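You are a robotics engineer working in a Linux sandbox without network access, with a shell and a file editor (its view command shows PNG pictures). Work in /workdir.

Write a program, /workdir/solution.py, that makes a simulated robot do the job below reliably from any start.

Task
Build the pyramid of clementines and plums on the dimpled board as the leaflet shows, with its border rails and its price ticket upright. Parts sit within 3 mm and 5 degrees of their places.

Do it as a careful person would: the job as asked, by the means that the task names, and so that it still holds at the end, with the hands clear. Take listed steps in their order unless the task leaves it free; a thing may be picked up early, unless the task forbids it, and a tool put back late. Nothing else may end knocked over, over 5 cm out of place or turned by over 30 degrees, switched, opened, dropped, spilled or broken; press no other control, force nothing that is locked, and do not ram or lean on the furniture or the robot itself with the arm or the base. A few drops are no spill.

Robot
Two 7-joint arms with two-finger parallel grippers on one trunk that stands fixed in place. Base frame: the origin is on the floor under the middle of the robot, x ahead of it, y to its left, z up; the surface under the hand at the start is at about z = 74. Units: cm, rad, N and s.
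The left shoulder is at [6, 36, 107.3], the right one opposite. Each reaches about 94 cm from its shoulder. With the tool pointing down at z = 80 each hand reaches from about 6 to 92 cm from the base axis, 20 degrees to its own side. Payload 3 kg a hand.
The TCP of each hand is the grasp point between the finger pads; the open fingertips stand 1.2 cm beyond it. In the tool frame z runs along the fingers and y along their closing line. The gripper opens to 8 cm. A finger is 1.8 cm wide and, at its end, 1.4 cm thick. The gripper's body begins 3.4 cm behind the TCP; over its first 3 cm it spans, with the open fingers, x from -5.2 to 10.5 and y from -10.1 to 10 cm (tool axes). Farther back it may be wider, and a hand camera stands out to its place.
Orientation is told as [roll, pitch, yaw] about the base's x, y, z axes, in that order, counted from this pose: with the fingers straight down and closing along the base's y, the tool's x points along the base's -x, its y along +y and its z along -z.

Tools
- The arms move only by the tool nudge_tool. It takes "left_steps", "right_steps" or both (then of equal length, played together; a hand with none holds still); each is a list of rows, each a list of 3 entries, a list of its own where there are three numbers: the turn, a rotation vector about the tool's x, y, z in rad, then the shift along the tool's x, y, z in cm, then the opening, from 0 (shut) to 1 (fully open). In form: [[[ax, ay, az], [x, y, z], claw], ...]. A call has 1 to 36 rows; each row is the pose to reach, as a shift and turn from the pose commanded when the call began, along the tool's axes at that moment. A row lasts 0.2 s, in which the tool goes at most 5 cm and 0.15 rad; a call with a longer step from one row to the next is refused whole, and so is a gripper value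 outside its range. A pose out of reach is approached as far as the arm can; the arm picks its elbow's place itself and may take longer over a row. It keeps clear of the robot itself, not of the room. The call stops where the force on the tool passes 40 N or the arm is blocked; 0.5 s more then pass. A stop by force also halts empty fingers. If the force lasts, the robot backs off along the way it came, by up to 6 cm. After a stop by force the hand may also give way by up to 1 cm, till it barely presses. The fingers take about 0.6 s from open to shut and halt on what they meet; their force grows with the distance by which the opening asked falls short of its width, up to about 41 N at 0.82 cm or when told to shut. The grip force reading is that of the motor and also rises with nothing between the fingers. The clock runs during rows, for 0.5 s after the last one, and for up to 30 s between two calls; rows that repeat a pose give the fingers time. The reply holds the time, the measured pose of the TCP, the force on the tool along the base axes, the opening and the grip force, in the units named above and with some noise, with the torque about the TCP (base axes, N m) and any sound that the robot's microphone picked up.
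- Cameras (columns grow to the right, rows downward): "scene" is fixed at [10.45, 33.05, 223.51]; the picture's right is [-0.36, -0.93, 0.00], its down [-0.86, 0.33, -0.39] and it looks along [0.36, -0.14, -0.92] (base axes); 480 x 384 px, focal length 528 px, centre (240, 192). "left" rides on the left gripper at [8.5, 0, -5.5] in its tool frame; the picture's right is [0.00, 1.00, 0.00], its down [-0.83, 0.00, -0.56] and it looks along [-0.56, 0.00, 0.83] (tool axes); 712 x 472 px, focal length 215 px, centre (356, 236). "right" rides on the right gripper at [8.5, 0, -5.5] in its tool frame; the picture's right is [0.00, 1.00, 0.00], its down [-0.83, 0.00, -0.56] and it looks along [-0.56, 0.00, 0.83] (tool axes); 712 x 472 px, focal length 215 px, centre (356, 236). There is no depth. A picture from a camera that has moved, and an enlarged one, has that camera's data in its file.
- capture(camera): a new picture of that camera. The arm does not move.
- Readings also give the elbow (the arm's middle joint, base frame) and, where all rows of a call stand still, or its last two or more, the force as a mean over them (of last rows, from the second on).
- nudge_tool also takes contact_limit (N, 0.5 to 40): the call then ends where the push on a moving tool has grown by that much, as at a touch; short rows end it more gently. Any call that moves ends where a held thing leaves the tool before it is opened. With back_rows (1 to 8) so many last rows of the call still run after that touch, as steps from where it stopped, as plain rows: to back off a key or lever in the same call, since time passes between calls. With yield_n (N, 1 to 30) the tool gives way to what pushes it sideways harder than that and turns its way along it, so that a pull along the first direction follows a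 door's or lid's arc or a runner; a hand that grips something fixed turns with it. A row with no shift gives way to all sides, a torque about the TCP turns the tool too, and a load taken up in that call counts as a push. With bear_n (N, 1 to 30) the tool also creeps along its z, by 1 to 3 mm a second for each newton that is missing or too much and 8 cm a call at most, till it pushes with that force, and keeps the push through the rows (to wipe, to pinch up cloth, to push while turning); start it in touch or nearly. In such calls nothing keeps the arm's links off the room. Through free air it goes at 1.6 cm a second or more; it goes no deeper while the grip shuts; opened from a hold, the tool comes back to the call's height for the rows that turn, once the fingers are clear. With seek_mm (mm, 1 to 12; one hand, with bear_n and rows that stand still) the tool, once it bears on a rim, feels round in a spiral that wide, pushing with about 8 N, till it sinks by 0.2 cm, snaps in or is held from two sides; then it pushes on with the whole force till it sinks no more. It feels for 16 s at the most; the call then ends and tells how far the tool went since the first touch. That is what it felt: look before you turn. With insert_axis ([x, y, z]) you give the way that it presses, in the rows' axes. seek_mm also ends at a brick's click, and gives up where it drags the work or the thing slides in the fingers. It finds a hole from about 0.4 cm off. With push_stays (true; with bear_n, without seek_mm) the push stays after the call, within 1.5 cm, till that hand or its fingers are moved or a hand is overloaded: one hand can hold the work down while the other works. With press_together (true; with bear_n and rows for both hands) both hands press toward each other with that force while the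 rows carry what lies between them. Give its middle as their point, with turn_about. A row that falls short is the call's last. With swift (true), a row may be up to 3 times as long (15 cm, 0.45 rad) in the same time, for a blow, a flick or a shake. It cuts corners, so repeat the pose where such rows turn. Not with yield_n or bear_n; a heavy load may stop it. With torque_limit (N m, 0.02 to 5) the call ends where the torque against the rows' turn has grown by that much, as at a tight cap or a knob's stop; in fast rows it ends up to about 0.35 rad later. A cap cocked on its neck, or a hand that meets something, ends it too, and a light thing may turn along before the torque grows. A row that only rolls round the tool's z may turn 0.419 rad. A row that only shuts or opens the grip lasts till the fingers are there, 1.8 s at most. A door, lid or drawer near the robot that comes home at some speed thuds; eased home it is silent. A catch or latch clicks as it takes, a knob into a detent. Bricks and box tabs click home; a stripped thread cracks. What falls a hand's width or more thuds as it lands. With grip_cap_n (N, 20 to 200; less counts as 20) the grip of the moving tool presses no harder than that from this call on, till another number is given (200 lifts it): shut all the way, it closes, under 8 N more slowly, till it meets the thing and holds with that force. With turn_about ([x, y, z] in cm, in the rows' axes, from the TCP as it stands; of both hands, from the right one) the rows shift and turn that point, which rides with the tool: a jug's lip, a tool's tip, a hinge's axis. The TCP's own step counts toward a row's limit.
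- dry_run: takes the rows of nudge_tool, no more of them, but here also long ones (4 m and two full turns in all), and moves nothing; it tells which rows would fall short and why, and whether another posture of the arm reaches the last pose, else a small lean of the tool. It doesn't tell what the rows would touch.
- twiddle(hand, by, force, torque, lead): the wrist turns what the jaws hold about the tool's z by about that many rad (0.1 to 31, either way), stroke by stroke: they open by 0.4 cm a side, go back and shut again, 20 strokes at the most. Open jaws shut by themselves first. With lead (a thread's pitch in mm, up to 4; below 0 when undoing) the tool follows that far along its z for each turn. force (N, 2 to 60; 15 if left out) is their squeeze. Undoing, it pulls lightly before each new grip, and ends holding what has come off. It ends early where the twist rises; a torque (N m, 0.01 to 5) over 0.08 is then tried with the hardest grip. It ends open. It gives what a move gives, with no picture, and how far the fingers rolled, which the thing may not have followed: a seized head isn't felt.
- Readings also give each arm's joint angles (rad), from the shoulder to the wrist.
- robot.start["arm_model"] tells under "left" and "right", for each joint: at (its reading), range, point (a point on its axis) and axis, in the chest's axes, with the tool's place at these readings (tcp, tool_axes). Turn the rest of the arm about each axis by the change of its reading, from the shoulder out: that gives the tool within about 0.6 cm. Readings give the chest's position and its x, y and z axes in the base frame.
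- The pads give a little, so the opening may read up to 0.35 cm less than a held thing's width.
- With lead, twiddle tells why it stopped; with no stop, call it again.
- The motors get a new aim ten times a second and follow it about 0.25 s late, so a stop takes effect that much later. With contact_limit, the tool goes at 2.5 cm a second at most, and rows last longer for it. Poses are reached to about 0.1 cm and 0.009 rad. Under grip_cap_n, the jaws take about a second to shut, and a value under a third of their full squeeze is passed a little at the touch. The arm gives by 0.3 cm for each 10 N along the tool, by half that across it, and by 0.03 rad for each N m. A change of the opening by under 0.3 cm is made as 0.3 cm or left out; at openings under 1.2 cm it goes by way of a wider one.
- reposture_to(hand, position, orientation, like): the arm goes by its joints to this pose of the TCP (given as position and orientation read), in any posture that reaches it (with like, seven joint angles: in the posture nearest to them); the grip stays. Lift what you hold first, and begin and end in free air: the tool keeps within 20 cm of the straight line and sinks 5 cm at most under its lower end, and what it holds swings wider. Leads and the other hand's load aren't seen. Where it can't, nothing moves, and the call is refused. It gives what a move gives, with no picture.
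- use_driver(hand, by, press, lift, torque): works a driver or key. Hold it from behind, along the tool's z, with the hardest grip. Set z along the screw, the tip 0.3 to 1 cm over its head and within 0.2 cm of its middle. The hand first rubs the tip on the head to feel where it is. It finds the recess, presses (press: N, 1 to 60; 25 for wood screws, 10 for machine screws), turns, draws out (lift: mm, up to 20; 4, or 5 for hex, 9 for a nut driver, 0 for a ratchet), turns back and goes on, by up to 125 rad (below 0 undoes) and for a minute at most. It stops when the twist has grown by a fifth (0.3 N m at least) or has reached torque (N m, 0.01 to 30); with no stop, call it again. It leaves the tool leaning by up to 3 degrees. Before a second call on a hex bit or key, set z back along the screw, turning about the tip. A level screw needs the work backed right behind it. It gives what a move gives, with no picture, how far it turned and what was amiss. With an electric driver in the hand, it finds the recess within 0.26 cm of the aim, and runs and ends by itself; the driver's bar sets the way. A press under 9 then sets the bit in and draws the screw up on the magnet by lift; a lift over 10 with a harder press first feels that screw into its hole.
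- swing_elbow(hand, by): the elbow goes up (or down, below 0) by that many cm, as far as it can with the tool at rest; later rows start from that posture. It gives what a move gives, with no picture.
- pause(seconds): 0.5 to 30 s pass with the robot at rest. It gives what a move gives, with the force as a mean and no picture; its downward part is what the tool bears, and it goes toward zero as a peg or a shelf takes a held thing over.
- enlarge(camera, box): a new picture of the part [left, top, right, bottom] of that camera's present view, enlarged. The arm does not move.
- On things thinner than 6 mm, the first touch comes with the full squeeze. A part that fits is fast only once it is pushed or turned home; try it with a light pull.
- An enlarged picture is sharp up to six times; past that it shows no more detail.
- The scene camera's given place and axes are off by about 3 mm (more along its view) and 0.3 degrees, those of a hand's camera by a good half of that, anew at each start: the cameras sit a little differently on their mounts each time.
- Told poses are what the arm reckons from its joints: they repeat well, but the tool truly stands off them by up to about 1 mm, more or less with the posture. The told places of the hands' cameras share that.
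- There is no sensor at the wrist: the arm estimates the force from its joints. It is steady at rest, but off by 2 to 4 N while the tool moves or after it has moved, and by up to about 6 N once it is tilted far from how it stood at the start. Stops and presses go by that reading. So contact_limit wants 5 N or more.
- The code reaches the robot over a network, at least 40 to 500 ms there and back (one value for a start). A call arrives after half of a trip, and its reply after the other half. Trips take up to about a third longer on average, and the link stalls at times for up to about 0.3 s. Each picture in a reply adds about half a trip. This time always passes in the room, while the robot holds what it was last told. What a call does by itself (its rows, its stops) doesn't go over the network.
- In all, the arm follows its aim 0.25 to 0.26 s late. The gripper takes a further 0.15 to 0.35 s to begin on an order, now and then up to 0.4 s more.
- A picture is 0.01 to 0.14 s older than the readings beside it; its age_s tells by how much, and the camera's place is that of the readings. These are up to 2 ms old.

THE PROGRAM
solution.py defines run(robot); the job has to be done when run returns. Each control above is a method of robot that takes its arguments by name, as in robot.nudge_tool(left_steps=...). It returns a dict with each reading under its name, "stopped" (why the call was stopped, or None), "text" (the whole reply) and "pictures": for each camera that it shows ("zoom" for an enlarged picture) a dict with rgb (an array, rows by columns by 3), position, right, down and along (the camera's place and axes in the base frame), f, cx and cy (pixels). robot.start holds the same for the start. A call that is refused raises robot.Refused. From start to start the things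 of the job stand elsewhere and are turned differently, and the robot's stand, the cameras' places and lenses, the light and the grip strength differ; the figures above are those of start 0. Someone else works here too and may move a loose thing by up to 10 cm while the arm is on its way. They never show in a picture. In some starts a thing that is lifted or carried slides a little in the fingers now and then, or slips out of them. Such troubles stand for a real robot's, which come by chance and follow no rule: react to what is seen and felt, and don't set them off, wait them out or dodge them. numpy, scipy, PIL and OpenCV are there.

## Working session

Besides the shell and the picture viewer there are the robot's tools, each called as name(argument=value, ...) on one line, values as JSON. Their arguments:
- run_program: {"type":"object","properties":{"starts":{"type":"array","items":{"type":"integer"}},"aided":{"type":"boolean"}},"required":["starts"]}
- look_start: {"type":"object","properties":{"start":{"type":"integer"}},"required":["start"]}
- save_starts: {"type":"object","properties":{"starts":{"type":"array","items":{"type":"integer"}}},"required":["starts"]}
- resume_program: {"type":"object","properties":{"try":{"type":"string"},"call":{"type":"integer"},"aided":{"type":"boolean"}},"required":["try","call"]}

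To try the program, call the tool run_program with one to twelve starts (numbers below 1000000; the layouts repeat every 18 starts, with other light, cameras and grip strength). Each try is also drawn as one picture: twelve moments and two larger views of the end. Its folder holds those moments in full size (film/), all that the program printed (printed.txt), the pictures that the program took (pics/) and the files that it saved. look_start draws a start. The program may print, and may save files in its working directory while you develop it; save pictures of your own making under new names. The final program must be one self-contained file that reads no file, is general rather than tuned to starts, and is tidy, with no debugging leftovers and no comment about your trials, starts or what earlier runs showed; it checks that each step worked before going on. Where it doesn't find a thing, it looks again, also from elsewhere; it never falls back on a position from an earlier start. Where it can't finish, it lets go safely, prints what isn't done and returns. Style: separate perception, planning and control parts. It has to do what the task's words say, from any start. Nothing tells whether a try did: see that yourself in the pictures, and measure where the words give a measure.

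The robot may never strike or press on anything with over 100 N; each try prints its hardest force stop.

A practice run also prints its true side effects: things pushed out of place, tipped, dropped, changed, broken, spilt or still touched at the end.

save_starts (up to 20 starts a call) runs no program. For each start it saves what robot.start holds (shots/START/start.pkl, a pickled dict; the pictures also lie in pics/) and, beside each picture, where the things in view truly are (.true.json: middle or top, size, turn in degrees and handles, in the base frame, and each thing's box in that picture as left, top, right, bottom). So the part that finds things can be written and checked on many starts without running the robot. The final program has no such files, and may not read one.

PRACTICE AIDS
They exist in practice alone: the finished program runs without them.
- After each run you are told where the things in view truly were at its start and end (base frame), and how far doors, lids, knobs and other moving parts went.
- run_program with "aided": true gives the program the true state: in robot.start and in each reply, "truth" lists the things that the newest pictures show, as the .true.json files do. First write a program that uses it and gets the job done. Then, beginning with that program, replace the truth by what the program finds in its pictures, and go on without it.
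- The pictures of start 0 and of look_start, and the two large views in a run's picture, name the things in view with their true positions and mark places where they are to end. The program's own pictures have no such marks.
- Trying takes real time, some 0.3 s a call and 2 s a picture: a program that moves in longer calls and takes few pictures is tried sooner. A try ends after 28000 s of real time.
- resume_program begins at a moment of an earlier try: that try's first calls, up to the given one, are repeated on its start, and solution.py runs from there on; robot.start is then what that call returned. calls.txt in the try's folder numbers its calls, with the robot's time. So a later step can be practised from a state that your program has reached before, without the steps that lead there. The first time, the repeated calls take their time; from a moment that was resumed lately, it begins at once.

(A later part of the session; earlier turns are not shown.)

```bash
cd /workdir && cat src/e_plan.py
```

```text
# ======================================================================================================
# Planning: stances of the hand, the room around the arm, and routes
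# ======================================================================================================
# A stance is (x, y, z, yaw, lean x, lean y): fingers down, turned by yaw, then pointing towards the lean.
# A side is 1 for the left arm and -1 for the right one.

def stance_axes(stances):
    stances = np.asarray(stances, float)
    return turn(stances[..., 5:6] * X - stances[..., 4:5] * Y) @ turn(stances[..., 3:4] * Z) @ FINGERS_DOWN


def stance_pose(stance):
    return Pose(stance[:3], stance_axes(stance))


def bearing(side, points):
    return np.arctan2(points[..., 1] - side * SHOULDER[1], points[..., 0] - SHOULDER[0])


def stance_of(side, pose):
    """The stance of a tool pose, with the yaw as the wrist gets there."""
    lean = unit(pose.R[:2, 2]) * np.arccos(np.clip(-pose.R[2, 2], -1, 1))
    yaw = Pose(pose.p, turn([-lean[1], lean[0], 0]) @ pose.R @ FINGERS_DOWN).yaw
    middle = bearing(side, pose.p) + side * WRIST_TURN.mean()
    return np.array([*pose.p, middle + wrap(yaw - middle), *lean])


def moved(stances, shift):
    return stances + np.concatenate(np.broadcast_arrays(shift, np.zeros(3)), -1)


def drawn_back(stances, distance):
    return moved(stances, -distance * stance_axes(stances)[..., 2])


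def between(a, b, step, turn_step):
    """Stances from just after a up to b."""
    count = int(max(norm(b[:3] - a[:3]) / step, norm(b[3:] - a[3:]) / turn_step)) + 1
    return a + np.outer(np.arange(1, count + 1) / count, b - a)


def arm_balls(side, stances):
    """The wrist's middle, and the centres and radii of balls that cover the wrist and the forearm."""
    tcp, along = stances[:, :3], stance_axes(stances)[:, :, 2]
    ahead = unit((tcp - WRIST_BACK * along - SHOULDER * [1, side, 1]) * [1, 1, 0])
    forearm = unit(ahead - 0.5 * Z)
    across = unit(forearm - along * (forearm * along).sum(-1, keepdims=True))
    wrist, inwards = tcp - WRIST_BACK * along - WRIST_ASIDE * across, side * np.cross(along, across)
    balls = [(tcp - back * along, 4.6) for back in (12.5, 15, 17.5, 20, 23, 26)]
    balls += [(wrist + 4.4 * across, 5.0), (wrist, 5.6), (wrist + 4 * inwards, 5.6), (wrist + 8 * inwards, 5.4),
              (wrist + 7 * inwards - 7 * forearm, 5.0), (wrist - 16 * forearm, 7.0)]
    return wrist, np.stack([centre for centre, _ in balls], 1), np.array([radius for _, radius in balls])


def ease(side, stances):
    """1 or more where the arm is at ease, falling to 0 at the end of its reach."""
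    stretch = norm(arm_balls(side, stances)[0] - SHOULDER * [1, side, 1])
    twist = side * (stances[:, 3] - bearing(side, stances))
    return np.min([(stretch - STRETCH[0]) / 3, (STRETCH[1] - stretch) / 2,
                   (twist - WRIST_TURN[0]) / 0.3, (WRIST_TURN[1] - twist) / 0.3], axis=0)


def strain(side, stances):
    spare = ease(side, stances)
    return np.where(spare < 0, np.inf, ramp(spare, 1, 0))


def crowding_of(share):
    """0 with a full share of the berth, growing as it shrinks, and fast once a touch is likely."""
    return 5 * np.maximum(1 - share, 0) ** 2 + 60 * np.maximum(0.15 - share, 0)


class Space:
    """What the arm has to keep clear of, each solid with the berth that it should be given."""

    FAR = 4.0

    def __init__(self, table, things):
        depth, width = TABLE_HALF
        room = [(Box.span(both(99), both(99), (-9, 0)), 1.4), (Box.span((depth, 99), both(99), (0, 99)), 1.4)]
        for side in (-1, 1):
            room += [(Box.span((-depth - 15, depth), (side * (width + 2), side * 99), (0, 12)), 1.6),
                     (Box.span((depth - 16, depth), (side * (width + 1), side * 99), (0, 30)), 1.6)]
        self.obstacles = [(solid.placed(table.pose), berth) for solid, berth in room]
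        for thing in things:
            berth = 1.6 if thing.kind == "leaflet" else 0.5 if thing.place or thing.kind == "board" else 0.9
            self.obstacles += [(solid, berth) for solid in thing.solids]
        self.table, self.things = table, things
        self.leaflet = next(thing for thing in things if thing.kind == "leaflet")

    def gaps(self, side, stances, gap, load=(), obstacles=None):
        """The distance, for each stance and each obstacle, of the arm and of the solids in its hand."""
        boxes = finger_solids(gap) + HAND_BODY + HAND_FITTINGS + [part for part in load if isinstance(part, Box)]
        parts = boxes + [part for part in load if isinstance(part, Ball)]
        wire = np.concatenate([box.wire(0.7) for box in boxes])
        tcp, axes = stances[:, :3], stance_axes(stances)
        _, centres, radii = arm_balls(side, stances)
        middle = tcp - 5 * axes[:, :, 2]
        span = norm(wire + 5 * Z).max() + self.FAR
        gaps = []
        for solid, _ in obstacles or self.obstacles:
            least = np.minimum((solid.distance(centres) - radii).min(1), self.FAR)
            near = solid.distance(middle) < span
            if near.any():
                probes, radius = solid.probes()
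                probes = (probes - tcp[near, None]) @ axes[near]
                found = [part.distance(probes).min(1) - radius for part in parts]
                if isinstance(solid, Box):
                    turned = axes[near].transpose(0, 2, 1)
                    found.append(solid.distance(tcp[near, None] + wire @ turned).min(1))
                    found += [solid.distance(tcp[near] + ball.centre @ turned) - ball.radius for ball in parts[len(boxes):]]
                least[near] = np.minimum(least[near], np.min(found, axis=0))
            gaps.append(least)
        return np.stack(gaps, 1)

    def crowding(self, side, stances, gap, load=()):
        return crowding_of((self.gaps(side, stances, gap, load) / [berth for _, berth in self.obstacles]).min(1))

    def near_wall(self, side, a, b, gap, load=()):
        return self.gaps(side, between(a, b, 1.5, 0.1), gap, load, self.obstacles[1:2]).min() < 2.0

    def route(self, side, start, goal, gap, load=()):
        """Stances that lead to the goal over the things on the table, or None."""
        goods = Box.span(both(99), both(99), (0, 5.7)).placed(self.table.pose)
        obstacles = self.obstacles + [(goods, 0.3)]
        berths = 1.0 + np.array([berth for _, berth in obstacles])
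        ends = np.array([start, goal])
        end_gaps = self.gaps(side, ends, gap, load, obstacles)
        nodes = np.concatenate([ends, self.detours(side, start), self.detours(side, goal)])
        nodes = nodes[np.isfinite(strain(side, nodes)) | (np.arange(len(nodes)) < 2)]
        costs = norm((nodes[:, None] - nodes) * [1, 1, 1.3, 8, 15, 15]) + 0.5

        def shortfall(stances):
            gaps = self.gaps(side, stances, gap, load, obstacles)
            slack = 0.12 * norm(stances[:, None, :3] - ends[:, :3])[..., None] - 0.1
            needed = np.minimum(berths, (end_gaps + slack).min(1))
            return np.where((gaps < np.minimum(needed, 0.3 * berths)).any(1), np.inf, np.maximum(needed - gaps, 0).max(1))

        blocked = 2 + np.flatnonzero(np.isinf(shortfall(nodes[2:])))
        costs[blocked] = costs[:, blocked] = np.inf
        checked = set()
        while True:
            total, before = dijkstra(costs, indices=1, return_predecessors=True)
            if not np.isfinite(total[0]):
                return None
            chain = [0]
            while chain[-1] != 1:
                chain.append(before[chain[-1]])
            legs = [leg for leg in zip(chain, chain[1:]) if leg not in checked]
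            if not legs:
                return nodes[chain[1:]]
            for a, b in legs:
                stances = between(nodes[a], nodes[b], 1.2, 0.1)
                beyond = np.isinf(strain(side, stances[3:])).any()
                costs[a, b] = costs[b, a] = np.inf if beyond else costs[a, b] + 40 * shortfall(stances).max()
                checked |= {(a, b), (b, a)}

    def detours(self, side, stance):
        """Stances above, beside and short of a stance, which lead round the leaflet and the shoulder and over the pyramid."""
        x, y, _ = self.leaflet.pose.into(stance[:3])
        aside = (0, 4 * np.sign(y), 9 * np.sign(y)) if x > -14 and abs(y) > LEAFLET_HALF - 5 else (0,)
        shifts = [self.leaflet.pose.R @ (back, out, 0) for back in {0, min(-14 - x, 0)} for out in aside]
        outwards = (stance[:3] - SHOULDER * [1, side, 1]) * [1, 1, 0]
        shifts += [unit(outwards) * out for out in (4, 8) if norm(outwards) < 36]
        nodes = [moved(stance, shift + Z * rise) for shift in shifts for rise in (0, 3.5, 7, 12)]
        return np.array([node for node in nodes if (node != stance).any()] + [drawn_back(stance, 6)])

    def way_out(self, point):
        """The step by which a hand above a point gets out into the open."""
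        x, y, _ = self.leaflet.pose.into(point)
        return self.leaflet.pose.R @ (-1.0, 5.0 * np.sign(y), 1.0) if x > -3 else self.leaflet.pose.R @ (-2.0, 0, 3.0)


# ======================================================================================================
# Planning: how to take a part and how to put it down
# ======================================================================================================

HALF_TURN = Pose.level(0, 0, 0, np.pi)
FRUIT_DEPTH = 0.5
APPROACH = 4.5
HOPELESS = 16.0
LONGEST_PULL = 4.2


class Move:
    """A stance at which the fingers open to gap or shut from it; hold is the part's pose in the tool frame.
    The way leads there; from its last stance, the gate, the hand looks at its work.  It may drag the part to an end."""

    def __init__(self, stance, way, gap, hold, cost, end=None):
        self.stance, self.way, self.gate, self.end = stance, way, way[-1], end
        self.gap, self.hold, self.cost = gap, hold, cost


def best_stance(space, side, stances, costs, gap, bound=np.inf):
    """The index and cost of the best stance under the bound, with the room on the way in and out counted in."""
    stations = [(stances, 1.0), (drawn_back(stances, APPROACH), 0.4), (moved(stances, Z * APPROACH), 0.3),
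                (drawn_back(stances, APPROACH / 2), 0.2)]
    costs = costs + np.max([strain(side, station) for station, _ in stations], axis=0)
    best, order = None, np.argsort(costs)
    for first in range(0, len(order), 32):
        batch = order[first:first + 32]
        for station, weight in stations:
            batch = batch[costs[batch] < bound]
            if len(batch):
                costs[batch] += weight * space.crowding(side, station[batch], gap)
        if len(batch) and costs[batch].min() < bound:
            best = batch[np.argmin(costs[batch])]
            bound = costs[best]
    return best, bound


def preference(now, failed=()):
    """The cost of stances: for turning away from the present one, and for being like those that failed."""
    def cost(stances):
        change = norm(stances[:, 3:] - now[3:])
        likeness = sum(ramp(norm((stances - stance) * [0.1, 0.1, 0.1, 1, 2, 2]), 0.7, 0.2) for stance in failed)
        return 0.12 * change + 0.2 * (change > 0.06) + 1.5 * likeness
    return cost


def attitudes(first_yaw, leans, ways):
    """Rows of (yaw, lean x, lean y) all round."""
    leans = [(0, 0)] + [lean * np.array([np.cos(way), np.sin(way)]) for lean in np.radians(leans)
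                        for way in first_yaw + np.arange(ways) * 2 * np.pi / ways]
    return np.array([[yaw, *lean] for yaw in wrap(first_yaw, np.pi / 12) + degrees(-270, 270, 15) for lean in leans])


def round_stances(centre, rows, inside):
    """Stances of these attitudes that bring the point inside, of the tool frame, to the centre."""
    stances = np.column_stack([np.tile(centre, (len(rows), 1)), rows])
    return moved(stances, -(stance_axes(stances) @ np.asarray(inside)[..., None])[..., 0])


def plan_fruit_take(space, side, fruit, bias, last=None):
    """Takes the best of a grid of attitudes.  In a tight corner, the best of several parts of the grid are
    reshaped for more room.  last is an earlier plan to start from."""
    middle = Z * FRUIT_DEPTH

    def best_of(rows, gap, price, bound):
        stances = round_stances(fruit.pose.p, rows, middle)
        costs = price + 2 * norm(rows[:, 1:]) + bias(stances)
        best, cost = best_stance(space, side, stances, costs, gap, bound)
        return None if best is None else Move(stances[best], [drawn_back(stances[best], APPROACH)], gap, Pose(middle), cost)

    if last:
        move = best_of(last.stance[None, 3:], last.gap, 0, 2.0) if len(last.way) == 1 else thread_in(space, side, fruit, last)
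        if move and move.cost < max(last.cost + 2, 2.0):
            return move
    grid = attitudes(0.0, (12, 24, 35), 8)
    move = best_of(grid, 7.2, 0, 1.5) or best_of(grid, 5.9, 0.6, 1.8)
    if move:
        return move
    sector = np.floor(grid[:, 0] / np.radians(45))
    seeds = filter(None, (best_of(grid[sector == k], 7.2, 0, 200) for k in np.unique(sector)))
    for seed in sorted(seeds, key=lambda seed: seed.cost)[:5]:
        option = thread_in(space, side, fruit, seed)
        option.cost += bias(option.stance[None])[0]
        if option.cost < (move.cost if move else HOPELESS):
            move = option
        if move and move.cost < 3.0:
            break
    return move


def thread_in(space, side, fruit, seed):
    """Reshapes a way to a fruit for the most room.  The unknowns are the hand's attitude, the fruit's place between
    the fingers, and how far the gate lies off the straight way back."""
    gap, way_out = FULL_GAP - 0.1, space.way_out(fruit.pose.p)
    obstacles = space.obstacles + [(fruit.solids[0], 0.6)]
    berths = np.array([berth for _, berth in obstacles])
    usual, scales = np.array([0, 0, 0, 0, 0, FRUIT_DEPTH] + [0] * 6), np.array([9, .5, .5, .4, 2, .6, 5, 5, 4, .7, .5, .5])
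    low = np.array([-9, -1.1, -1.1, -0.3, -1.1, 0.1, -4, -4, -2, -1, -1, -1])
    high = np.array([9, 1.1, 1.1, 0.3, 1.1, 0.7, 4, 4, 2, 1, 1, 1])

    def stations(rows):
        grips = round_stances(fruit.pose.p, rows[:, :3], rows[:, 3:6])
        gates = drawn_back(grips, APPROACH) + rows[:, 6:]
        return np.stack([grips + share * (gates - grips) for share in np.linspace(0, 1, 5)]
                        + [moved(gates, share * way_out) for share in (0.3, 0.6, 1.0)], 1)

    def shares(rows):
        """The share of each berth that is kept at each station, by the arm and by the fruit on its way out."""
        stances = stations(rows).reshape(-1, 6)
        kept = space.gaps(side, stances, gap, obstacles=obstacles) / berths
        centres = stances[:, :3] + stance_axes(stances)[:, :, 2] * FRUIT_DEPTH
        carried = [(solid.distance(centres) - FRUIT_R + 0.5) / 0.9 for solid, _ in space.obstacles[1:]]
        return np.column_stack([kept, np.min(carried, axis=0), 0.3 + ease(side, stances)]).reshape(len(rows), -1)

    def misfit(rows):
        return np.column_stack([np.maximum(1 - shares(rows), 0) ** 2, 0.25 * (rows - usual) / scales])

    def slopes(row):
        values = misfit(row + np.vstack([np.zeros(12), np.diag(scales * 2e-3)]))
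        return (values[1:] - values[0]).T / (scales * 2e-3)

    row = np.array([*seed.stance[3:], *seed.hold.p, *(seed.gate - drawn_back(seed.stance, APPROACH))])
    row = least_squares(lambda r: misfit(r[None])[0], np.clip(row, low + 1e-3, high - 1e-3), slopes, (low, high),
                        x_scale=np.minimum(scales, 1), ftol=3e-3, max_nfev=30).x
    way = stations(row[None])[0]
    cost = 1.0 + 2 * norm(row[1:3]) + crowding_of(shares(row[None]).min()) + strain(side, way).max()
    return Move(way[0], [way[-1], way[4]], gap, Pose(row[3:6]), cost)


def plank_hold(shift, height, pitch):
    return Pose((-shift, 0, height), turn(Y * np.radians(pitch)) @ FINGERS_DOWN).inv()


def plank_holds(kind):
    """Ways to hold a rail or the ticket, the best first: shifted along it, higher, pitched about the closing line."""
    if kind == "ticket":
        heights, shifts, pitches = (TICKET_TOP - 0.3,), (0, -1.2, 1.2), (0, -10, 10, -20, 20)
    else:
        heights, shifts, pitches = (RAIL_TOP - 0.35, RAIL_TOP), (-1.8, 0, -3.5, 2.5, -5.5), (0, -12, 12, -24, 24)
    holds = [(plank_hold(shift, height, pitch), 0.3 * (j + k) + abs(pitch) / 12)
             for j, height in enumerate(heights) for k, shift in enumerate(shifts) for pitch in pitches]
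    return sorted(holds, key=lambda option: option[1])


def plank_stances(side, pose, hold):
    return np.array([stance_of(side, end @ hold.inv()) for end in (pose, pose @ HALF_TURN)])


def plan_plank_take(space, side, plank, target, bias):
    """A rail or the ticket has to be taken in such a way that it can then be put at the target."""
    move, width = None, WIDTH[plank.kind]
    for hold, price in plank_holds(plank.kind):
        put = price < (move.cost if move else HOPELESS) and plan_put(space, side, plank.kind, hold, target, bias)
        stances = plank_stances(side, plank.pose, hold)
        for spare, extra in ((2.0, 0), (1.2, 0.2), (0.7, 0.6)) if put else ():
            costs = price + extra + put.cost + bias(stances)
            best, cost = best_stance(space, side, stances, costs, width + spare, move.cost if move else 2 * HOPELESS)
            if best is not None and cost - put.cost < HOPELESS:
                move = Move(stances[best], [moved(stances[best], Z * APPROACH)], width + spare, hold, cost)
    return move


def plan_take(space, side, thing, target, bias, last=None):
    """The space is that without the thing."""
    if thing.kind in FRUITS:
        return plan_fruit_take(space, side, thing, bias, last)
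    return plan_plank_take(space, side, thing, target, bias)


def plan_put(space, side, kind, hold, target, bias):
    """How to put down a part that is held so.  Where the fingers have no room, a fruit is let go a little higher."""
    gap, hover = max(WIDTH[kind] + 0.7, 1.4), 2.8 if kind == "ticket" else APPROACH
    if kind in FRUITS:
        stances = round_stances(target.p, attitudes(target.yaw, (16,), 8), hold.p)
        drops = np.repeat((0.1, 0.4, 0.7, 1.0, 1.4, 1.9, 2.4), len(stances))
        stances = moved(np.tile(stances, (7, 1)), np.outer(drops, Z))
        costs = drops + 1.5 * norm(stances[:, 4:])
    else:
        stances, costs = plank_stances(side, target, hold), 0
    best, cost = best_stance(space, side, stances, costs + bias(stances), gap, HOPELESS)
    return None if best is None else Move(stances[best], [moved(stances[best], Z * hover)], gap, hold, cost)


def plan_pull(table, leaflet, board, places, limit):
    """The shift of the board away from the leaflet that gives the hand room at those of the places that need it."""
    space, away = Space(table, [leaflet]), -leaflet.pose.R[:, 0]
    pulls = np.arange(0, max(limit, 0) + 0.01, 0.1)
    costs = 0.1 * pulls + 0.5 * (pulls > 0)
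    for place in (place for place in places if place.kind not in FRUITS):
        options = [space.crowding(side, moved(stance, np.outer(pulls, away)), WIDTH[place.kind] + 0.8)
                   for side in (1, -1) for stance in plank_stances(side, board.pose @ place.pose, plank_holds(place.kind)[0][0])]
        costs += np.min(options, axis=0)
    return away * pulls[np.argmin(costs)]


def plan_swivel(space, side, ticket, holder, bias):
    """The hand is too wide to straddle a ticket that stands close along the wall.  Shut askew on it, the fingers swivel
    it with its holder; they can then draw it a little way to where there is room.  The space is that without the two."""
    away, gap = -space.leaflet.pose.R[:, 0], 6.5
    end = min((ticket.pose.shifted(away * pull) @ Pose.level(0, 0, 0, angle)
               for pull in (2.0, LONGEST_PULL - 0.6) for angle in degrees(-22, 22, 11)),
              key=lambda pose: min(price + space.crowding(side, plank_stances(side, pose, hold), 1.5).min()
                                   for hold, price in plank_holds("ticket")))
    crowded, uprights = Space(space.table, space.things + [ticket]), space.obstacles[1:]
    move, skews = None, degrees(-70, 70, 10)
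    for shift, pitch, flip in itertools.product((0, -2, 2), (0, -15, 15, -30, 30), (Pose(), HALF_TURN)):
        hold = plank_hold(shift, TICKET_TOP - 0.3, pitch)
        load = [solid.placed(hold) for solid in Thing("holder", ticket.pose.inv() @ holder.pose).solids]
        straight, last = ticket.pose @ flip @ hold.inv(), stance_of(side, end @ flip @ hold.inv())
        stances = np.array([stance_of(side, Pose(straight.p, turn(Z * skew) @ straight.R)) for skew in skews])
        room = np.min([space.gaps(side, stances + share * (last - stances), 1.0, load, uprights).min(1)
                       for share in (0, 0.3, 0.6, 1)], axis=0)
        costs = crowding_of(room / 1.2) + strain(side, last[None]) + np.abs(stances[:, 3] - last[3]) + abs(pitch) / 30
        best, cost = best_stance(crowded, side, stances, costs + bias(stances), gap, move.cost if move else HOPELESS)
        if best is not None:
            move = Move(stances[best], [moved(stances[best], Z * APPROACH)], gap, hold, cost, last)
    return move
```

```bash
cd /workdir && cat src/f_control.py src/g_task.py; cat dev/hooks.py dev/build.py dev/load.py dev/sub.py dev/show.py
```

```text
# ======================================================================================================
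# Control: moving one arm
# ======================================================================================================

ROW_TIME, ROWS_PER_CALL = 0.2, 30
TRAVEL_SPEED, CREEP_SPEED = 9.0, 2.4
TOUCH_FORCE, GENTLE_GRIP, FIRM_GRIP = 8.0, 20, 200
FRUIT_SQUEEZE, FRUIT_WIDTHS, LEAST_JAW_STEP = 3.2, (3.9, 5.1), 0.32


class Arm:
    def __init__(self, robot, side):
        self.robot, self.side, self.name = robot, side, "left" if side > 0 else "right"
        self.read(robot.start)
        self.camera, self.opening, self.load = Camera(), 1.0, None

    def read(self, reply):
        axes = Rotation.from_euler("xyz", reply[self.name + "_orientation"]).as_matrix() @ FINGERS_DOWN
        self.pose, self.gap = Pose(reply[self.name + "_position"], axes), reply[self.name + "_finger_gap"]
        self.squeeze = reply[self.name + "_finger_force"]

    @property
    def stance(self):
        return stance_of(self.side, self.pose)

    def near(self, stance, distance=0.5, angle=0.05):
        off = self.stance - stance
        return norm(off[:3]) < distance and norm(off[3:]) < angle

    def send(self, poses, **options):
        """Plays rows to these poses and tells whether they ran to their end."""
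        steps = [self.pose.inv() @ pose for pose in poses]
        rows = [[rotation_vector(step.R).tolist(), step.p.tolist(), self.opening] for step in steps]
        reply = self.robot.nudge_tool(**{self.name + "_steps": rows}, **options)
        self.read(reply)
        trace(self, reply, poses[-1])
        if reply["stopped"]:
            self.wait(1.5)
        return not reply["stopped"]

    def wait(self, seconds):
        self.read(self.robot.pause(seconds=seconds))

    def move(self, stances, **options):
        """Goes through the stances in straight lines, slowing down at each, and tells whether it got there."""
        rows, here = [], self.stance
        for stance in stances:
            count = len(between(here, stance, TRAVEL_SPEED * ROW_TIME, 0.085)) + 1
            shares = np.arange(1, count + 1) / count
            rows += list(here + np.outer(shares ** 2 * (3 - 2 * shares), stance - here))
            here = stance
        for part in np.array_split(np.array(rows), -(-len(rows) // ROWS_PER_CALL)):
            if not self.send([stance_pose(row) for row in part], **options) or not self.near(part[-1], 1.5, 0.1):
                return False
        return True

    def creep(self, stance, limit=TOUCH_FORCE, speed=CREEP_SPEED):
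        """Goes to a stance close by, ever more slowly, and stops at a touch.  Returns by how much it fell short."""
        here = self.stance
        count = len(between(here, stance, speed * ROW_TIME / 1.5, 0.025))
        rows = here + np.outer(np.sin(np.arange(1, count + 1) / count * np.pi / 2), stance - here)
        for part in np.array_split(rows, -(-count // ROWS_PER_CALL)):
            if not self.send([stance_pose(row) for row in part], contact_limit=limit):
                break
        return norm(self.pose.p - stance[:3])

    def open(self, gap, **options):
        """Drives the fingers to a gap."""
        gap = min(gap, FULL_GAP)
        if abs(self.opening * FULL_GAP - gap) > 0.01:
            self.opening = gap / FULL_GAP
            self.send([self.pose] * (2 if options else 1), **options)

    def shut(self, kind):
        """Fruit bruises under the force of the shut jaws, so they close on it by half steps till they just press it."""
        if kind not in FRUITS:
            self.open(0.0, grip_cap_n=FIRM_GRIP)
            return
        for gap in np.arange(FRUIT_WIDTHS[1], FRUIT_WIDTHS[0], -LEAST_JAW_STEP / 2):
            if self.opening * FULL_GAP < gap + LEAST_JAW_STEP:
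                self.open(gap + 1.5 * LEAST_JAW_STEP)
            self.open(gap, grip_cap_n=GENTLE_GRIP)
            note("    pinch", gap, self.gap, self.squeeze)
            if self.squeeze > FRUIT_SQUEEZE:
                return

    def holds(self, kind):
        """Whether a part is between the fingers.  They follow a fruit that has come loose in them."""
        if kind not in FRUITS:
            return 0.4 * WIDTH[kind] < self.gap < WIDTH[kind] + 0.35 and self.opening == 0
        while self.squeeze < FRUIT_SQUEEZE / 3 and self.gap > FRUIT_WIDTHS[0]:
            note("    follow", self.gap, self.squeeze)
            self.open(self.opening * FULL_GAP - LEAST_JAW_STEP, grip_cap_n=GENTLE_GRIP)
        return self.squeeze >= FRUIT_SQUEEZE / 3

    def look(self):
        picture = self.robot.capture(camera=self.name)["pictures"][self.name]
        return View(picture, self.camera, self.pose, self.gap)


# ======================================================================================================
# The task
# ======================================================================================================

MOST_SETBACKS, MOST_ROUNDS = 8, 70
AIMS = [(0, 0), (0, -0.08), (0, 0.08), (0.12, 0), (-0.12, 0), (0.1, -0.15), (-0.1, 0.15), (-0.1, -0.15), (0.1, 0.15)]


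class Unable(Exception):
    """The job cannot be carried on."""


class Job:
    def __init__(self, robot):
        self.arms = [Arm(robot, side) for side in (1, -1)]
        self.scene = Scene()
        self.failed, self.vacated = [], []
        self.setbacks, self.pulled, self.given_up_on = 0, 0.0, 0

    # ---- getting about -------------------------------------------------------------------------------

    def go(self, arm, stance):
        """Goes to a stance by a free route, feeling its way where that runs close to the wall."""
        space = self.scene.space()
        load = [solid.placed(arm.load.hold) for solid in SOLIDS[arm.load.kind]] if arm.load else []
        route = space.route(arm.side, arm.stance, stance, arm.gap, load)
        if route is None:
            note("no route", arm.stance, stance)
            return False
        for goal in route:
            start = arm.stance
            if space.near_wall(arm.side, start, goal, arm.gap, load):
                if not arm.move([goal], contact_limit=1.5 * TOUCH_FORCE):
                    return False
            elif not arm.move([goal]):
                return False
        return True

    def park(self, arm):
        rest = np.array([36.0, 42.0 * arm.side, 108.0, 0, 0, 0])
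        return arm.near(rest, 3, 0.3) or self.go(arm, rest)

    def travel(self, arm, stance):
        """Goes to a stance once the other arm is out of the way."""
        return all(self.park(other) for other in self.arms if other is not arm) and self.go(arm, stance)

    def bias(self, arm):
        return preference(arm.stance, self.failed)

    # ---- looking round -------------------------------------------------------------------------------

    def view_of(self, point, height=20.0, yaw=0.0):
        """A view of a point of the table, from the nearest place above it where the hand is clear of the leaflet."""
        table, arm = self.scene.table.pose, self.arms[int(point[1] < 0)]
        x, y, _ = table.into(point)
        x = np.clip(x - 3, -TABLE_HALF[0], table.into(self.scene.leaflet.pose.p)[0] - 8)
        stance = np.array([*table.out((x, np.clip(y, -50, 50), height)), yaw, -0.2, 0])
        while ease(arm.side, stance[None])[0] < 1 and norm(stance[:2] - [40, 30 * arm.side]) > 2:
            stance[:2] += unit([40, 30 * arm.side] - stance[:2])
        self.travel(arm, stance)
        return arm.look()

    def overview(self):
        """A view of each half of the table."""
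        views = []
        for arm in self.arms:
            x, y, _ = self.scene.table.pose.out((-6, 34 * arm.side, 0))
            self.go(arm, np.array([x, y, TABLE_Z + 33, 0, -0.25, 0]))
            views.append(arm.look())
        return views

    def survey(self):
        scene, views = self.scene, []
        for x, y, z in ((38, 28, 112), (32, 36, 118), (36, 22, 122)):
            for arm in self.arms:
                arm.move([np.array([x, y * arm.side, z, 0, 0, 0.0])])
                views.append(arm.look())
            if scene.find_setting(views):
                break
        else:
            raise Unable("the table and the leaflet were not found")
        views += self.overview()
        if not scene.find_board(views):
            self.search_board()
        near = [view for arm in self.arms for view in self.calibrate(arm)]
        scene.refine_setting(views + near)
        scene.discover(views)
        note("survey", scene.table.pose.p, scene.leaflet.pose.p, scene.board.pose.p, np.degrees(scene.board.pose.yaw), "missing", scene.missing())

    def calibrate(self, arm):
        """Looks at the board with the hand turned three ways, which tells how its camera sits."""
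        views = []
        for yaw in np.radians((45, -30, -105)):
            x, y, _ = self.scene.board.pose.p
            self.travel(arm, np.array([x - 2, y + 3 * arm.side, TABLE_Z + 17, arm.side * yaw, 0, 0]))
            views.append(arm.look())
        calibrate(arm.camera, self.scene.board, views, self.scene.things)
        note("calibrated", arm.camera.offset[:3], np.degrees(arm.camera.offset[3:]), self.scene.board.pose.p)
        return views

    def search_board(self):
        around = self.scene.board.pose if self.scene.board else self.scene.table.pose
        for aside in (0, 14, -14):
            if self.scene.find_board([self.view_of(around.p + Y * aside, 24)]):
                return
        raise Unable("the board was not found")

    def search(self):
        """Looks for the missing parts: where one was last seen, on the board, and then all over the table."""
        scene = self.scene
        points = [scene.board.pose.p] + [scene.table.pose.out((x, y, 0)) for x, y in (
            (-12, 25), (12, 30), (12, 50), (-12, 48), (-12, -25), (12, -30), (12, -50), (-12, -48), (-20, 0))]
        if scene.last_seen is not None:
            points = [scene.last_seen] + sorted(points, key=lambda point: norm(point - scene.last_seen))
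        for point in points:
            view = self.view_of(point)
            if norm((point - scene.board.pose.p)[:2]) < 12 and scene.track_board(view):
                scene.inspect([view])
            scene.track_loose(view)
            scene.discover([view])
            if not scene.missing():
                break
        self.given_up_on = scene.missing()

    def inspect(self):
        """Checks from both sides that all that was placed is still there."""
        board = self.scene.board.pose.p
        views = [self.view_of(board + Y * aside - X * 4, 19) for aside in (8, -8)]
        if not all([self.scene.track_board(view) for view in views]):
            self.search_board()
        self.scene.inspect(views)

    # ---- taking a part -------------------------------------------------------------------------------

    def choose(self, things, target):
        """The one of the things that is easiest to bring to the target, the arm for it, and the move that takes it."""
        options = []
        for thing in sorted(things, key=lambda thing: norm(thing.pose.p - target.p)):
            for arm in sorted(self.arms, key=lambda arm: -arm.side * (thing.pose.p[1] + target.p[1] / 2)):
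                move = plan_take(self.scene.space(thing), arm.side, thing, target, self.bias(arm))
                if move:
                    options.append((move.cost, thing, arm, move))
                    break
            if options and options[-1][0] < 1.5:
                break
        return min(options, key=lambda option: option[0])[1:] if options else None

    def enter(self, arm, move):
        """Brings the open hand to the gate of a move."""
        if not arm.near(move.gate, 2.5, 0.4) and not self.travel(arm, move.way[0]):
            return False
        arm.open(move.gap)
        if len(move.way) > 1:
            return arm.creep(move.gate, 1.5 * TOUCH_FORCE) < 0.5
        return arm.near(move.gate, 0.2, 0.02) or arm.move([move.gate])

    def leave(self, arm, move):
        for stance in move.way[::-1]:
            if not (arm.creep(stance, 2 * TOUCH_FORCE) < 1.0 if len(move.way) > 1 else arm.move([stance])):
                return

    def grip(self, arm, kind, move):
        """Goes from the gate down to a part and shuts the fingers on it; if that fails, opens them and goes back."""
        if arm.creep(move.stance) < 0.35:
            arm.shut(kind)
        note("  gripped", arm.gap, arm.pose.p - move.stance[:3])
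        if arm.holds(kind):
            return True
        self.failed.append(move.stance)
        arm.open(move.gap)
        self.leave(arm, move)
        return False

    def take(self, arm, thing, target, move):
        """Looks at the part from close by, in case it is not quite where it was, and lifts it."""
        scene = self.scene
        for _ in range(3):
            note(" take", thing.kind, show(move))
            if not self.enter(arm, move):
                self.failed.append(move.stance)
                return False
            scene.track_loose(arm.look(), thing, max(0.7 - 0.1 * self.setbacks, 0.4))
            last, move = move, thing in scene.things and plan_take(scene.space(thing), arm.side, thing, target, self.bias(arm), move)
            if move and arm.near(move.gate, 1.2, 0.15):
                break
            if len(last.way) > 1:
                self.leave(arm, last)
            if not move:
                return False
        else:
            return False
        if not self.enter(arm, move) or not self.grip(arm, thing.kind, move):
            return False
        if thing.kind in RAILS and not scene.on_board(thing):
            self.vacated.append(thing.pose)
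        arm.load, thing.hold = thing, move.hold.shifted(-Y * move.hold.p[1])
        if thing.kind in FRUITS and norm(move.stance[4:]) > 0.1:
            arm.move([moved(arm.stance, 0.6 * Z)])
        self.leave(arm, move)
        return self.still_holds(arm)

    def still_holds(self, arm):
        if arm.load and not arm.holds(arm.load.kind):
            arm.load.pose = arm.pose @ arm.load.hold
            self.scene.forget(arm.load)
            arm.load = None
            arm.wait(2.0)
        return bool(arm.load)

    # ---- putting a part down -------------------------------------------------------------------------

    def line_up(self, arm, goal):
        """Holds the part right above a pose on the board, as the camera sees both.  Returns the move that puts it there."""
        scene, thing, seen = self.scene, arm.load, False
        for _ in range(6):
            move = plan_put(scene.space(), arm.side, thing.kind, thing.hold, scene.board.pose @ goal, preference(arm.stance))
            if not move or seen and arm.near(move.gate, *((1.0, 0.05) if thing.kind in FRUITS else (0.25, 0.01))):
                return move
            note(" put", goal.p, show(move))
            arrived = arm.move([move.gate]) if arm.near(move.gate, 1.0, 0.1) else self.travel(arm, move.gate)
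            if not self.still_holds(arm):
                return None
            if arrived:
                view = arm.look()
                thing.pose = view.tool @ thing.hold
                if not scene.track_board(view) and not scene.find_board([view]):
                    return None
                seen = scene.track_held(thing, view) or thing.kind in FRUITS
        return None

    def lower(self, arm, move, place):
        """Lowers the part from the gate, and tells whether it has gone into its place."""
        thing = arm.load
        arm.move([moved(move.gate, -0.3 * Z)])
        short = arm.creep(move.stance, speed=CREEP_SPEED / (1 if thing.kind in FRUITS else 2))
        if short > 0.15: note("  lowered", arm.pose.p - move.stance[:3])
        if not self.still_holds(arm) or short > 0.4:
            return False
        if thing.kind in FRUITS:
            return True
        view = arm.look()
        if not (self.scene.track_held(thing, view) and self.scene.track_board(view)):
            return False
        distance, angle = place.miss(self.scene.board, thing.pose)
        note("  seated", ((self.scene.board.pose @ place.pose).inv() @ thing.pose).p, np.degrees(angle))
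        return distance < 0.6 and angle < np.radians(3)

    def let_go(self, arm, gap):
        arm.load.pose, arm.load.hold, arm.load = arm.pose @ arm.load.hold, None, None
        arm.open(gap)
        arm.move([drawn_back(arm.stance, APPROACH)])

    def put(self, arm, place):
        """Puts the held part in its place, and looks whether it stays there.  It may still be held if that fails."""
        scene, thing = self.scene, arm.load
        for aside in AIMS[:2] if thing.kind in FRUITS else AIMS:
            move = self.line_up(arm, place.pose @ Pose((*aside, 0)))
            if not move:
                return False
            if self.lower(arm, move, place):
                break
            if not arm.load:
                return False
            arm.move([moved(arm.stance, Z * (move.gate[2] - arm.pose.p[2]))])
            if not self.still_holds(arm):
                return False
        else:
            return False
        self.let_go(arm, move.gap)
        scene.seat(thing, place)
        view = arm.look()
        scene.track_board(view)
        if not scene.sits(place, [view], thing):
            scene.forget(thing)
        return thing in scene.things

    def set_down(self, arm, poses):
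        """Puts the held part down at the first of the poses that can be reached; failing that, right below the hand."""
        thing = arm.load
        for pose in poses:
            move = plan_put(self.scene.space(), arm.side, thing.kind, thing.hold, pose, preference(arm.stance))
            if move and self.travel(arm, move.gate):
                goal = move.stance
                break
            if not self.still_holds(arm):
                return
        else:
            goal = moved(arm.stance, Z * (TABLE_Z + FINGER_TIP - arm.pose.p[2]))
        arm.creep(goal)
        if self.still_holds(arm):
            self.let_go(arm, WIDTH[thing.kind] + 1.0)

    def free_spots(self, thing, *also):
        """Poses for a part at the spots that rails were taken from, where it has room for the fingers."""
        others = [other for other in self.scene.things if other is not thing] + list(also)
        spots = [Pose(spot.p + Z * FRUIT_R * (thing.kind in FRUITS), spot.R) for spot in self.vacated[::-1]]
        return [spot for spot in spots if all(Thing(thing.kind, spot).gap_to(other) > 2.0 for other in others)]

    # ---- building ------------------------------------------------------------------------------------

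    def make_room(self):
        """The hand is too wide to work close to the leaflet, so the board is drawn a little away from it by its
        nearest rail.  Tells whether anything had to be done."""
        scene = self.scene
        pull = plan_pull(scene.table, scene.leaflet, scene.board, scene.empty(PLACES), LONGEST_PULL - self.pulled)
        handles = [rail for rail in scene.placed() if rail.kind in RAILS and (rail.pose.p - scene.board.pose.p) @ unit(pull) > 7]
        if not handles:
            return False
        note("pull", pull)
        after = Thing("board", scene.board.pose.shifted(pull))
        for thing in scene.loose():
            spots = self.free_spots(thing, after)
            if spots and thing.gap_to(after) < min(0.6 if thing.kind in FRUITS else 2.2, thing.gap_to(scene.board) - 0.3):
                choice = self.choose([thing], spots[0])
                if choice and self.take(choice[1], thing, spots[0], choice[2]):
                    self.set_down(choice[1], spots)
                return True
        self.draw_board(handles[0], pull)
        return True

    def draw_board(self, rail, pull):
        scene = self.scene
        choice = self.choose([rail], rail.pose)
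        if not choice or not self.enter(*choice[1:]):
            return
        arm = choice[1]
        move = scene.track_board(arm.look()) and plan_take(scene.space(rail), arm.side, rail, rail.pose, self.bias(arm))
        if move and self.enter(arm, move) and self.grip(arm, rail.kind, move):
            start = arm.pose.p
            arm.creep(moved(arm.stance, pull), 2.5 * TOUCH_FORCE)
            self.pulled += norm(arm.pose.p - start)
            scene.move_board(scene.board.pose.shifted((arm.pose.p - start) * [1, 1, 0]))
            arm.open(move.gap)
            arm.move([moved(arm.stance, Z * APPROACH)])
            scene.track_board(arm.look())

    def next_place(self):
        """The nearest empty place of the first step that is not complete."""
        for step in STEPS:
            if self.scene.empty(step):
                return min(self.scene.empty(step), key=lambda place: self.scene.board.pose.out(place.pose.p)[0])
        return None

    def fill(self, place):
        """Brings a part to a place.  One that has come to lie on the board is taken before any other."""
        scene, target = self.scene, self.scene.board.pose @ place.pose
        things = scene.loose(place.kind)
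        choice = self.choose([thing for thing in things if scene.on_board(thing)], target) or self.choose(things, target)
        if not choice:
            raise Unable("no %s %s" % (place.kind, "can be taken" if things else "was found"))
        thing, arm, move = choice
        if not self.take(arm, thing, target, move):
            return False
        origin = thing.pose
        if self.put(arm, place):
            return True
        if arm.load:
            self.failed.append(move.stance)
            self.set_down(arm, [origin] + self.free_spots(thing))
            self.inspect()
        return False

    def build(self):
        scene = self.scene
        for _ in range(MOST_ROUNDS):
            checkpoint(self)
            place = self.next_place()
            if scene.missing() > self.given_up_on or place and not scene.loose(place.kind):
                self.search()
                place = self.next_place()
            if not place:
                self.inspect()
                if not self.next_place():
                    return
            elif self.setbacks < 5 and self.make_room() or not self.fill(place):
                self.setbacks += 1
                if self.setbacks > MOST_SETBACKS:
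                    raise Unable("the %s could not be put in its place" % place.kind)
            else:
                self.setbacks, self.failed = 0, []
        raise Unable("parts keep leaving their places")

    def finish(self):
        """Lets go of anything that is still held, and takes the hands away."""
        for arm in self.arms:
            if arm.load:
                self.set_down(arm, self.free_spots(arm.load))
            if self.scene.leaflet and self.park(arm):
                arm.open(FULL_GAP)


def run(robot):
    job = Job(robot)
    try:
        if not restore(job):
            job.survey()
        job.build()
        print("The pyramid is built.")
    except (Unable, robot.Refused) as reason:
        print("Not finished: %s.  Still to be placed: %s." % (reason, ", ".join(place.kind for place in job.scene.empty(PLACES))))
    job.finish()


# ---- development hooks ----
import pickle as _pk, os as _os
np.set_printoptions(precision=2, suppress=True, linewidth=250)
_S = {"t": 0.0, "n": 0}
RESTORE = None
def note(*a):
    print("[%d %.0f]" % (_S["n"], _S["t"]), *[round(float(x), 2) if isinstance(x, (float, np.floating)) else x for x in a])
def show(m):
    return "%s yaw %d lean %s gap %.1f hold %s cost %.2f" % (m.stance[:3], np.degrees(m.stance[3]), np.degrees(m.stance[4:]).round(), m.gap, m.hold.p, m.cost)
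def trace(arm, reply, goal):
    _S["t"] = reply["t"]
    extra = [l for l in reply["text"].split("\n") if any(w in l for w in ("reach", "ound", "heard"))]
    if reply["stopped"] or extra:
        note("   !", arm.name, (reply["stopped"] or "").replace("the force on the tool ", "").split("hand): ")[-1][:60], [e[:160] for e in extra], "off", arm.pose.p - goal.p, "F", reply[arm.name+"_contact_force"], "gap", arm.gap)
_M = {1: [], -1: []}
def mounts(arm, view):
    m = CAMERA_MOUNT.inv() @ arm.pose.inv() @ view.told
    _M[arm.side].append([*(arm.pose.inv() @ view.told).p, *np.degrees(rotation_vector(m.R))])
def checkpoint(job):
    T = job.scene.things
    d = dict(table=(job.scene.table.pose.p, job.scene.table.pose.R), cams=[(a.camera.offset, a.camera.balance) for a in job.arms],
             things=[(t.kind, t.pose.p, t.pose.R, PLACES.index(t.place) if t.place else None) for t in T], n=_S["n"], t=_S["t"],
             vac=[(v.p, v.R) for v in job.vacated], pulled=job.pulled, last=job.scene.last_seen)
    _pk.dump(d, open("state_%03d.pkl" % _S["n"], "wb"))
    note("== placed", len(job.scene.placed()), "setbacks", job.setbacks, "missing", job.scene.missing())
def restore(job):
    if not RESTORE:
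        return False
    d = _pk.loads(RESTORE); s = job.scene
    _S["n"] = d["n"]
    s.table = Thing("table", Pose(*d["table"])); s.things = []
    for k, p, R, pl in d["things"]:
        t = Thing(k, Pose(p, R)); t.place = None if pl is None else PLACES[pl]; s.things.append(t)
    s.leaflet = [t for t in s.things if t.kind == "leaflet"][0]; s.board = [t for t in s.things if t.kind == "board"][0]
    job.vacated = [Pose(*v) for v in d.get("vac", [])]; job.pulled = d.get("pulled", 0); s.last_seen = d.get("last")
    for a, (o, b) in zip(job.arms, d["cams"]):
        a.camera.offset, a.camera.balance = o, b
        a.opening = a.gap / 8
    return True
class _Counted:
    def __init__(s, r): s.r = r; s.start = r.start; s.Refused = r.Refused
    def __getattr__(s, k):
        f = getattr(s.r, k)
        def g(**kw):
            _S["n"] += 1
            return f(**kw)
        return g
_run = run
def run(robot):
    import sys
    out = sys.stdout; sys.stdout = open("log.txt", "w", buffering=1)
    try:
        _run(_Counted(robot))
        for k in _M:
            if _M[k]: print("mount", np.median(_M[k], 0), np.std(_M[k], 0))
    finally:
        sys.stdout.close(); sys.stdout = out
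        L = open("log.txt").read().split("\n")
        print("\n".join([l[:90] for l in L if any(w in l for w in ("lost", "no route"))][:3] + [l[:100] for l in L if l.startswith(("Not", "The"))]))

    print("SUMMARY", _S["n"], "calls", round(_S["t"]), "s")
import glob,sys
src=''.join(open(f).read() for f in sorted(glob.glob('/workdir/src/*.py')))+open('/workdir/dev/hooks.py').read()
for a in sys.argv[1:]:
    src+= '\nRESTORE=%r\n'%open(a,'rb').read() if a.endswith('.pkl') else '\n'+open(a).read()
compile(src,'s','exec'); open('/workdir/solution.py','w').write(src)
import pickle,glob,numpy as np
np.set_printoptions(precision=2,suppress=True,linewidth=200)
src=''.join(open(f).read() for f in sorted(glob.glob('/workdir/src/*.py')))
def note(*a): print(*a)
exec(compile(src,'solution','exec'),globals())
from PIL import Image
_View=View
def View(d,cam,gap): return _View(d,cam,told_pose(d)@CAMERA_MOUNT.inv(),gap)
def survey(i):
    D=pickle.load(open(glob.glob(f'/workdir/runs/*_start{i}/survey.pkl')[0],'rb'))
    cams={'L':Camera(),'R':Camera()}
    V={k:View(D[k],cams[k[0]],8.0) for k in D}
    for k in V: V[k].rgb=D[k]['rgb']
    T={(t['name'],tuple(t['centre'])):t for k in D for t in D[k]['truth']}
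    import json
    for c in ['scene','left','right']:
        for t in json.load(open(f'/workdir/shots/{i}/pics/000_{c}.true.json'))['things']: T[(t['name'],tuple(t['centre']))]=t
    return V,cams,list(T.values())
def draw(view,things,scale=2,box=None,reach=0.2):
    im=cv2.resize(view.rgb,None,fx=scale,fy=scale,interpolation=cv2.INTER_CUBIC)
    for t in things:
        s=Sighting(t,view,things,reach)
        if not s.count: continue
        px=view.project(s.points);m=s.misses(Pose(),view.pose)
        for p,w,e in zip(px,s.weights,m):
            c=(0,255,0) if w>.5 and abs(e)<.9 else (255,0,0)
            q=np.round((p+.5)*scale-.5).astype(int); im[q[1]:q[1]+1+(scale>1),q[0]:q[0]+1+(scale>1)]=c
    return im[::-1,::-1]
import json
def pic(path,cam,gap=8.0):
    d=json.load(open(path+'.json')); d['rgb']=np.array(Image.open(path+'.png').convert('RGB'))
    v=View(d,cam,gap); v.rgb=d['rgb']; return v
def state(path):
    d=pickle.load(open(path,'rb')); s=Scene(); s.table=Thing("table",Pose(*d["table"]))
    for k,p,R,pl in d["things"]:
        t=Thing(k,Pose(p,R)); t.place=None if pl is None else PLACES[pl]; s.things.append(t)
    s.leaflet=[t for t in s.things if t.kind=="leaflet"][0]; s.board=[t for t in s.things if t.kind=="board"][0]
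    cams={}
    for n,(o,b) in zip(('left','right'),d['cams']):
        cams[n]=Camera(); cams[n].offset,cams[n].balance=o,b
    return s,cams
def sub(f,a,b,n=1):
    f='/workdir/src/'+f
    s=open(f).read(); assert s.count(a)>=1,(f,a); assert n==0 or s.count(a)==n,(f,a,s.count(a)); open(f,'w').write(s.replace(a,b))
def cut(f,a,b,new):
    f='/workdir/src/'+f
    s=open(f).read(); i=s.index(a); j=len(s) if b is None else s.index(b,i); open(f,'w').write(s[:i]+new+s[j:])
import sys; sys.path.insert(0,'/workdir/dev')
from cap import captures
from PIL import Image, ImageDraw
run=sys.argv[1]; C=captures('/workdir/runs/'+run)
ims=[]
for n in sys.argv[2:]:
    k=min(C,key=lambda c:abs(c-int(n))); im=Image.open(C[k]+'.png').convert('RGB').rotate(180); ImageDraw.Draw(im).text((5,5),str(k),fill=(255,255,0)); ims.append(im)
cols=min(len(ims),2); W=Image.new('RGB',(712*cols,472*((len(ims)+1)//2)))
for i,im in enumerate(ims): W.paste(im,(712*(i%2),472*(i//2)))
W.save('/tmp/a.png')
```

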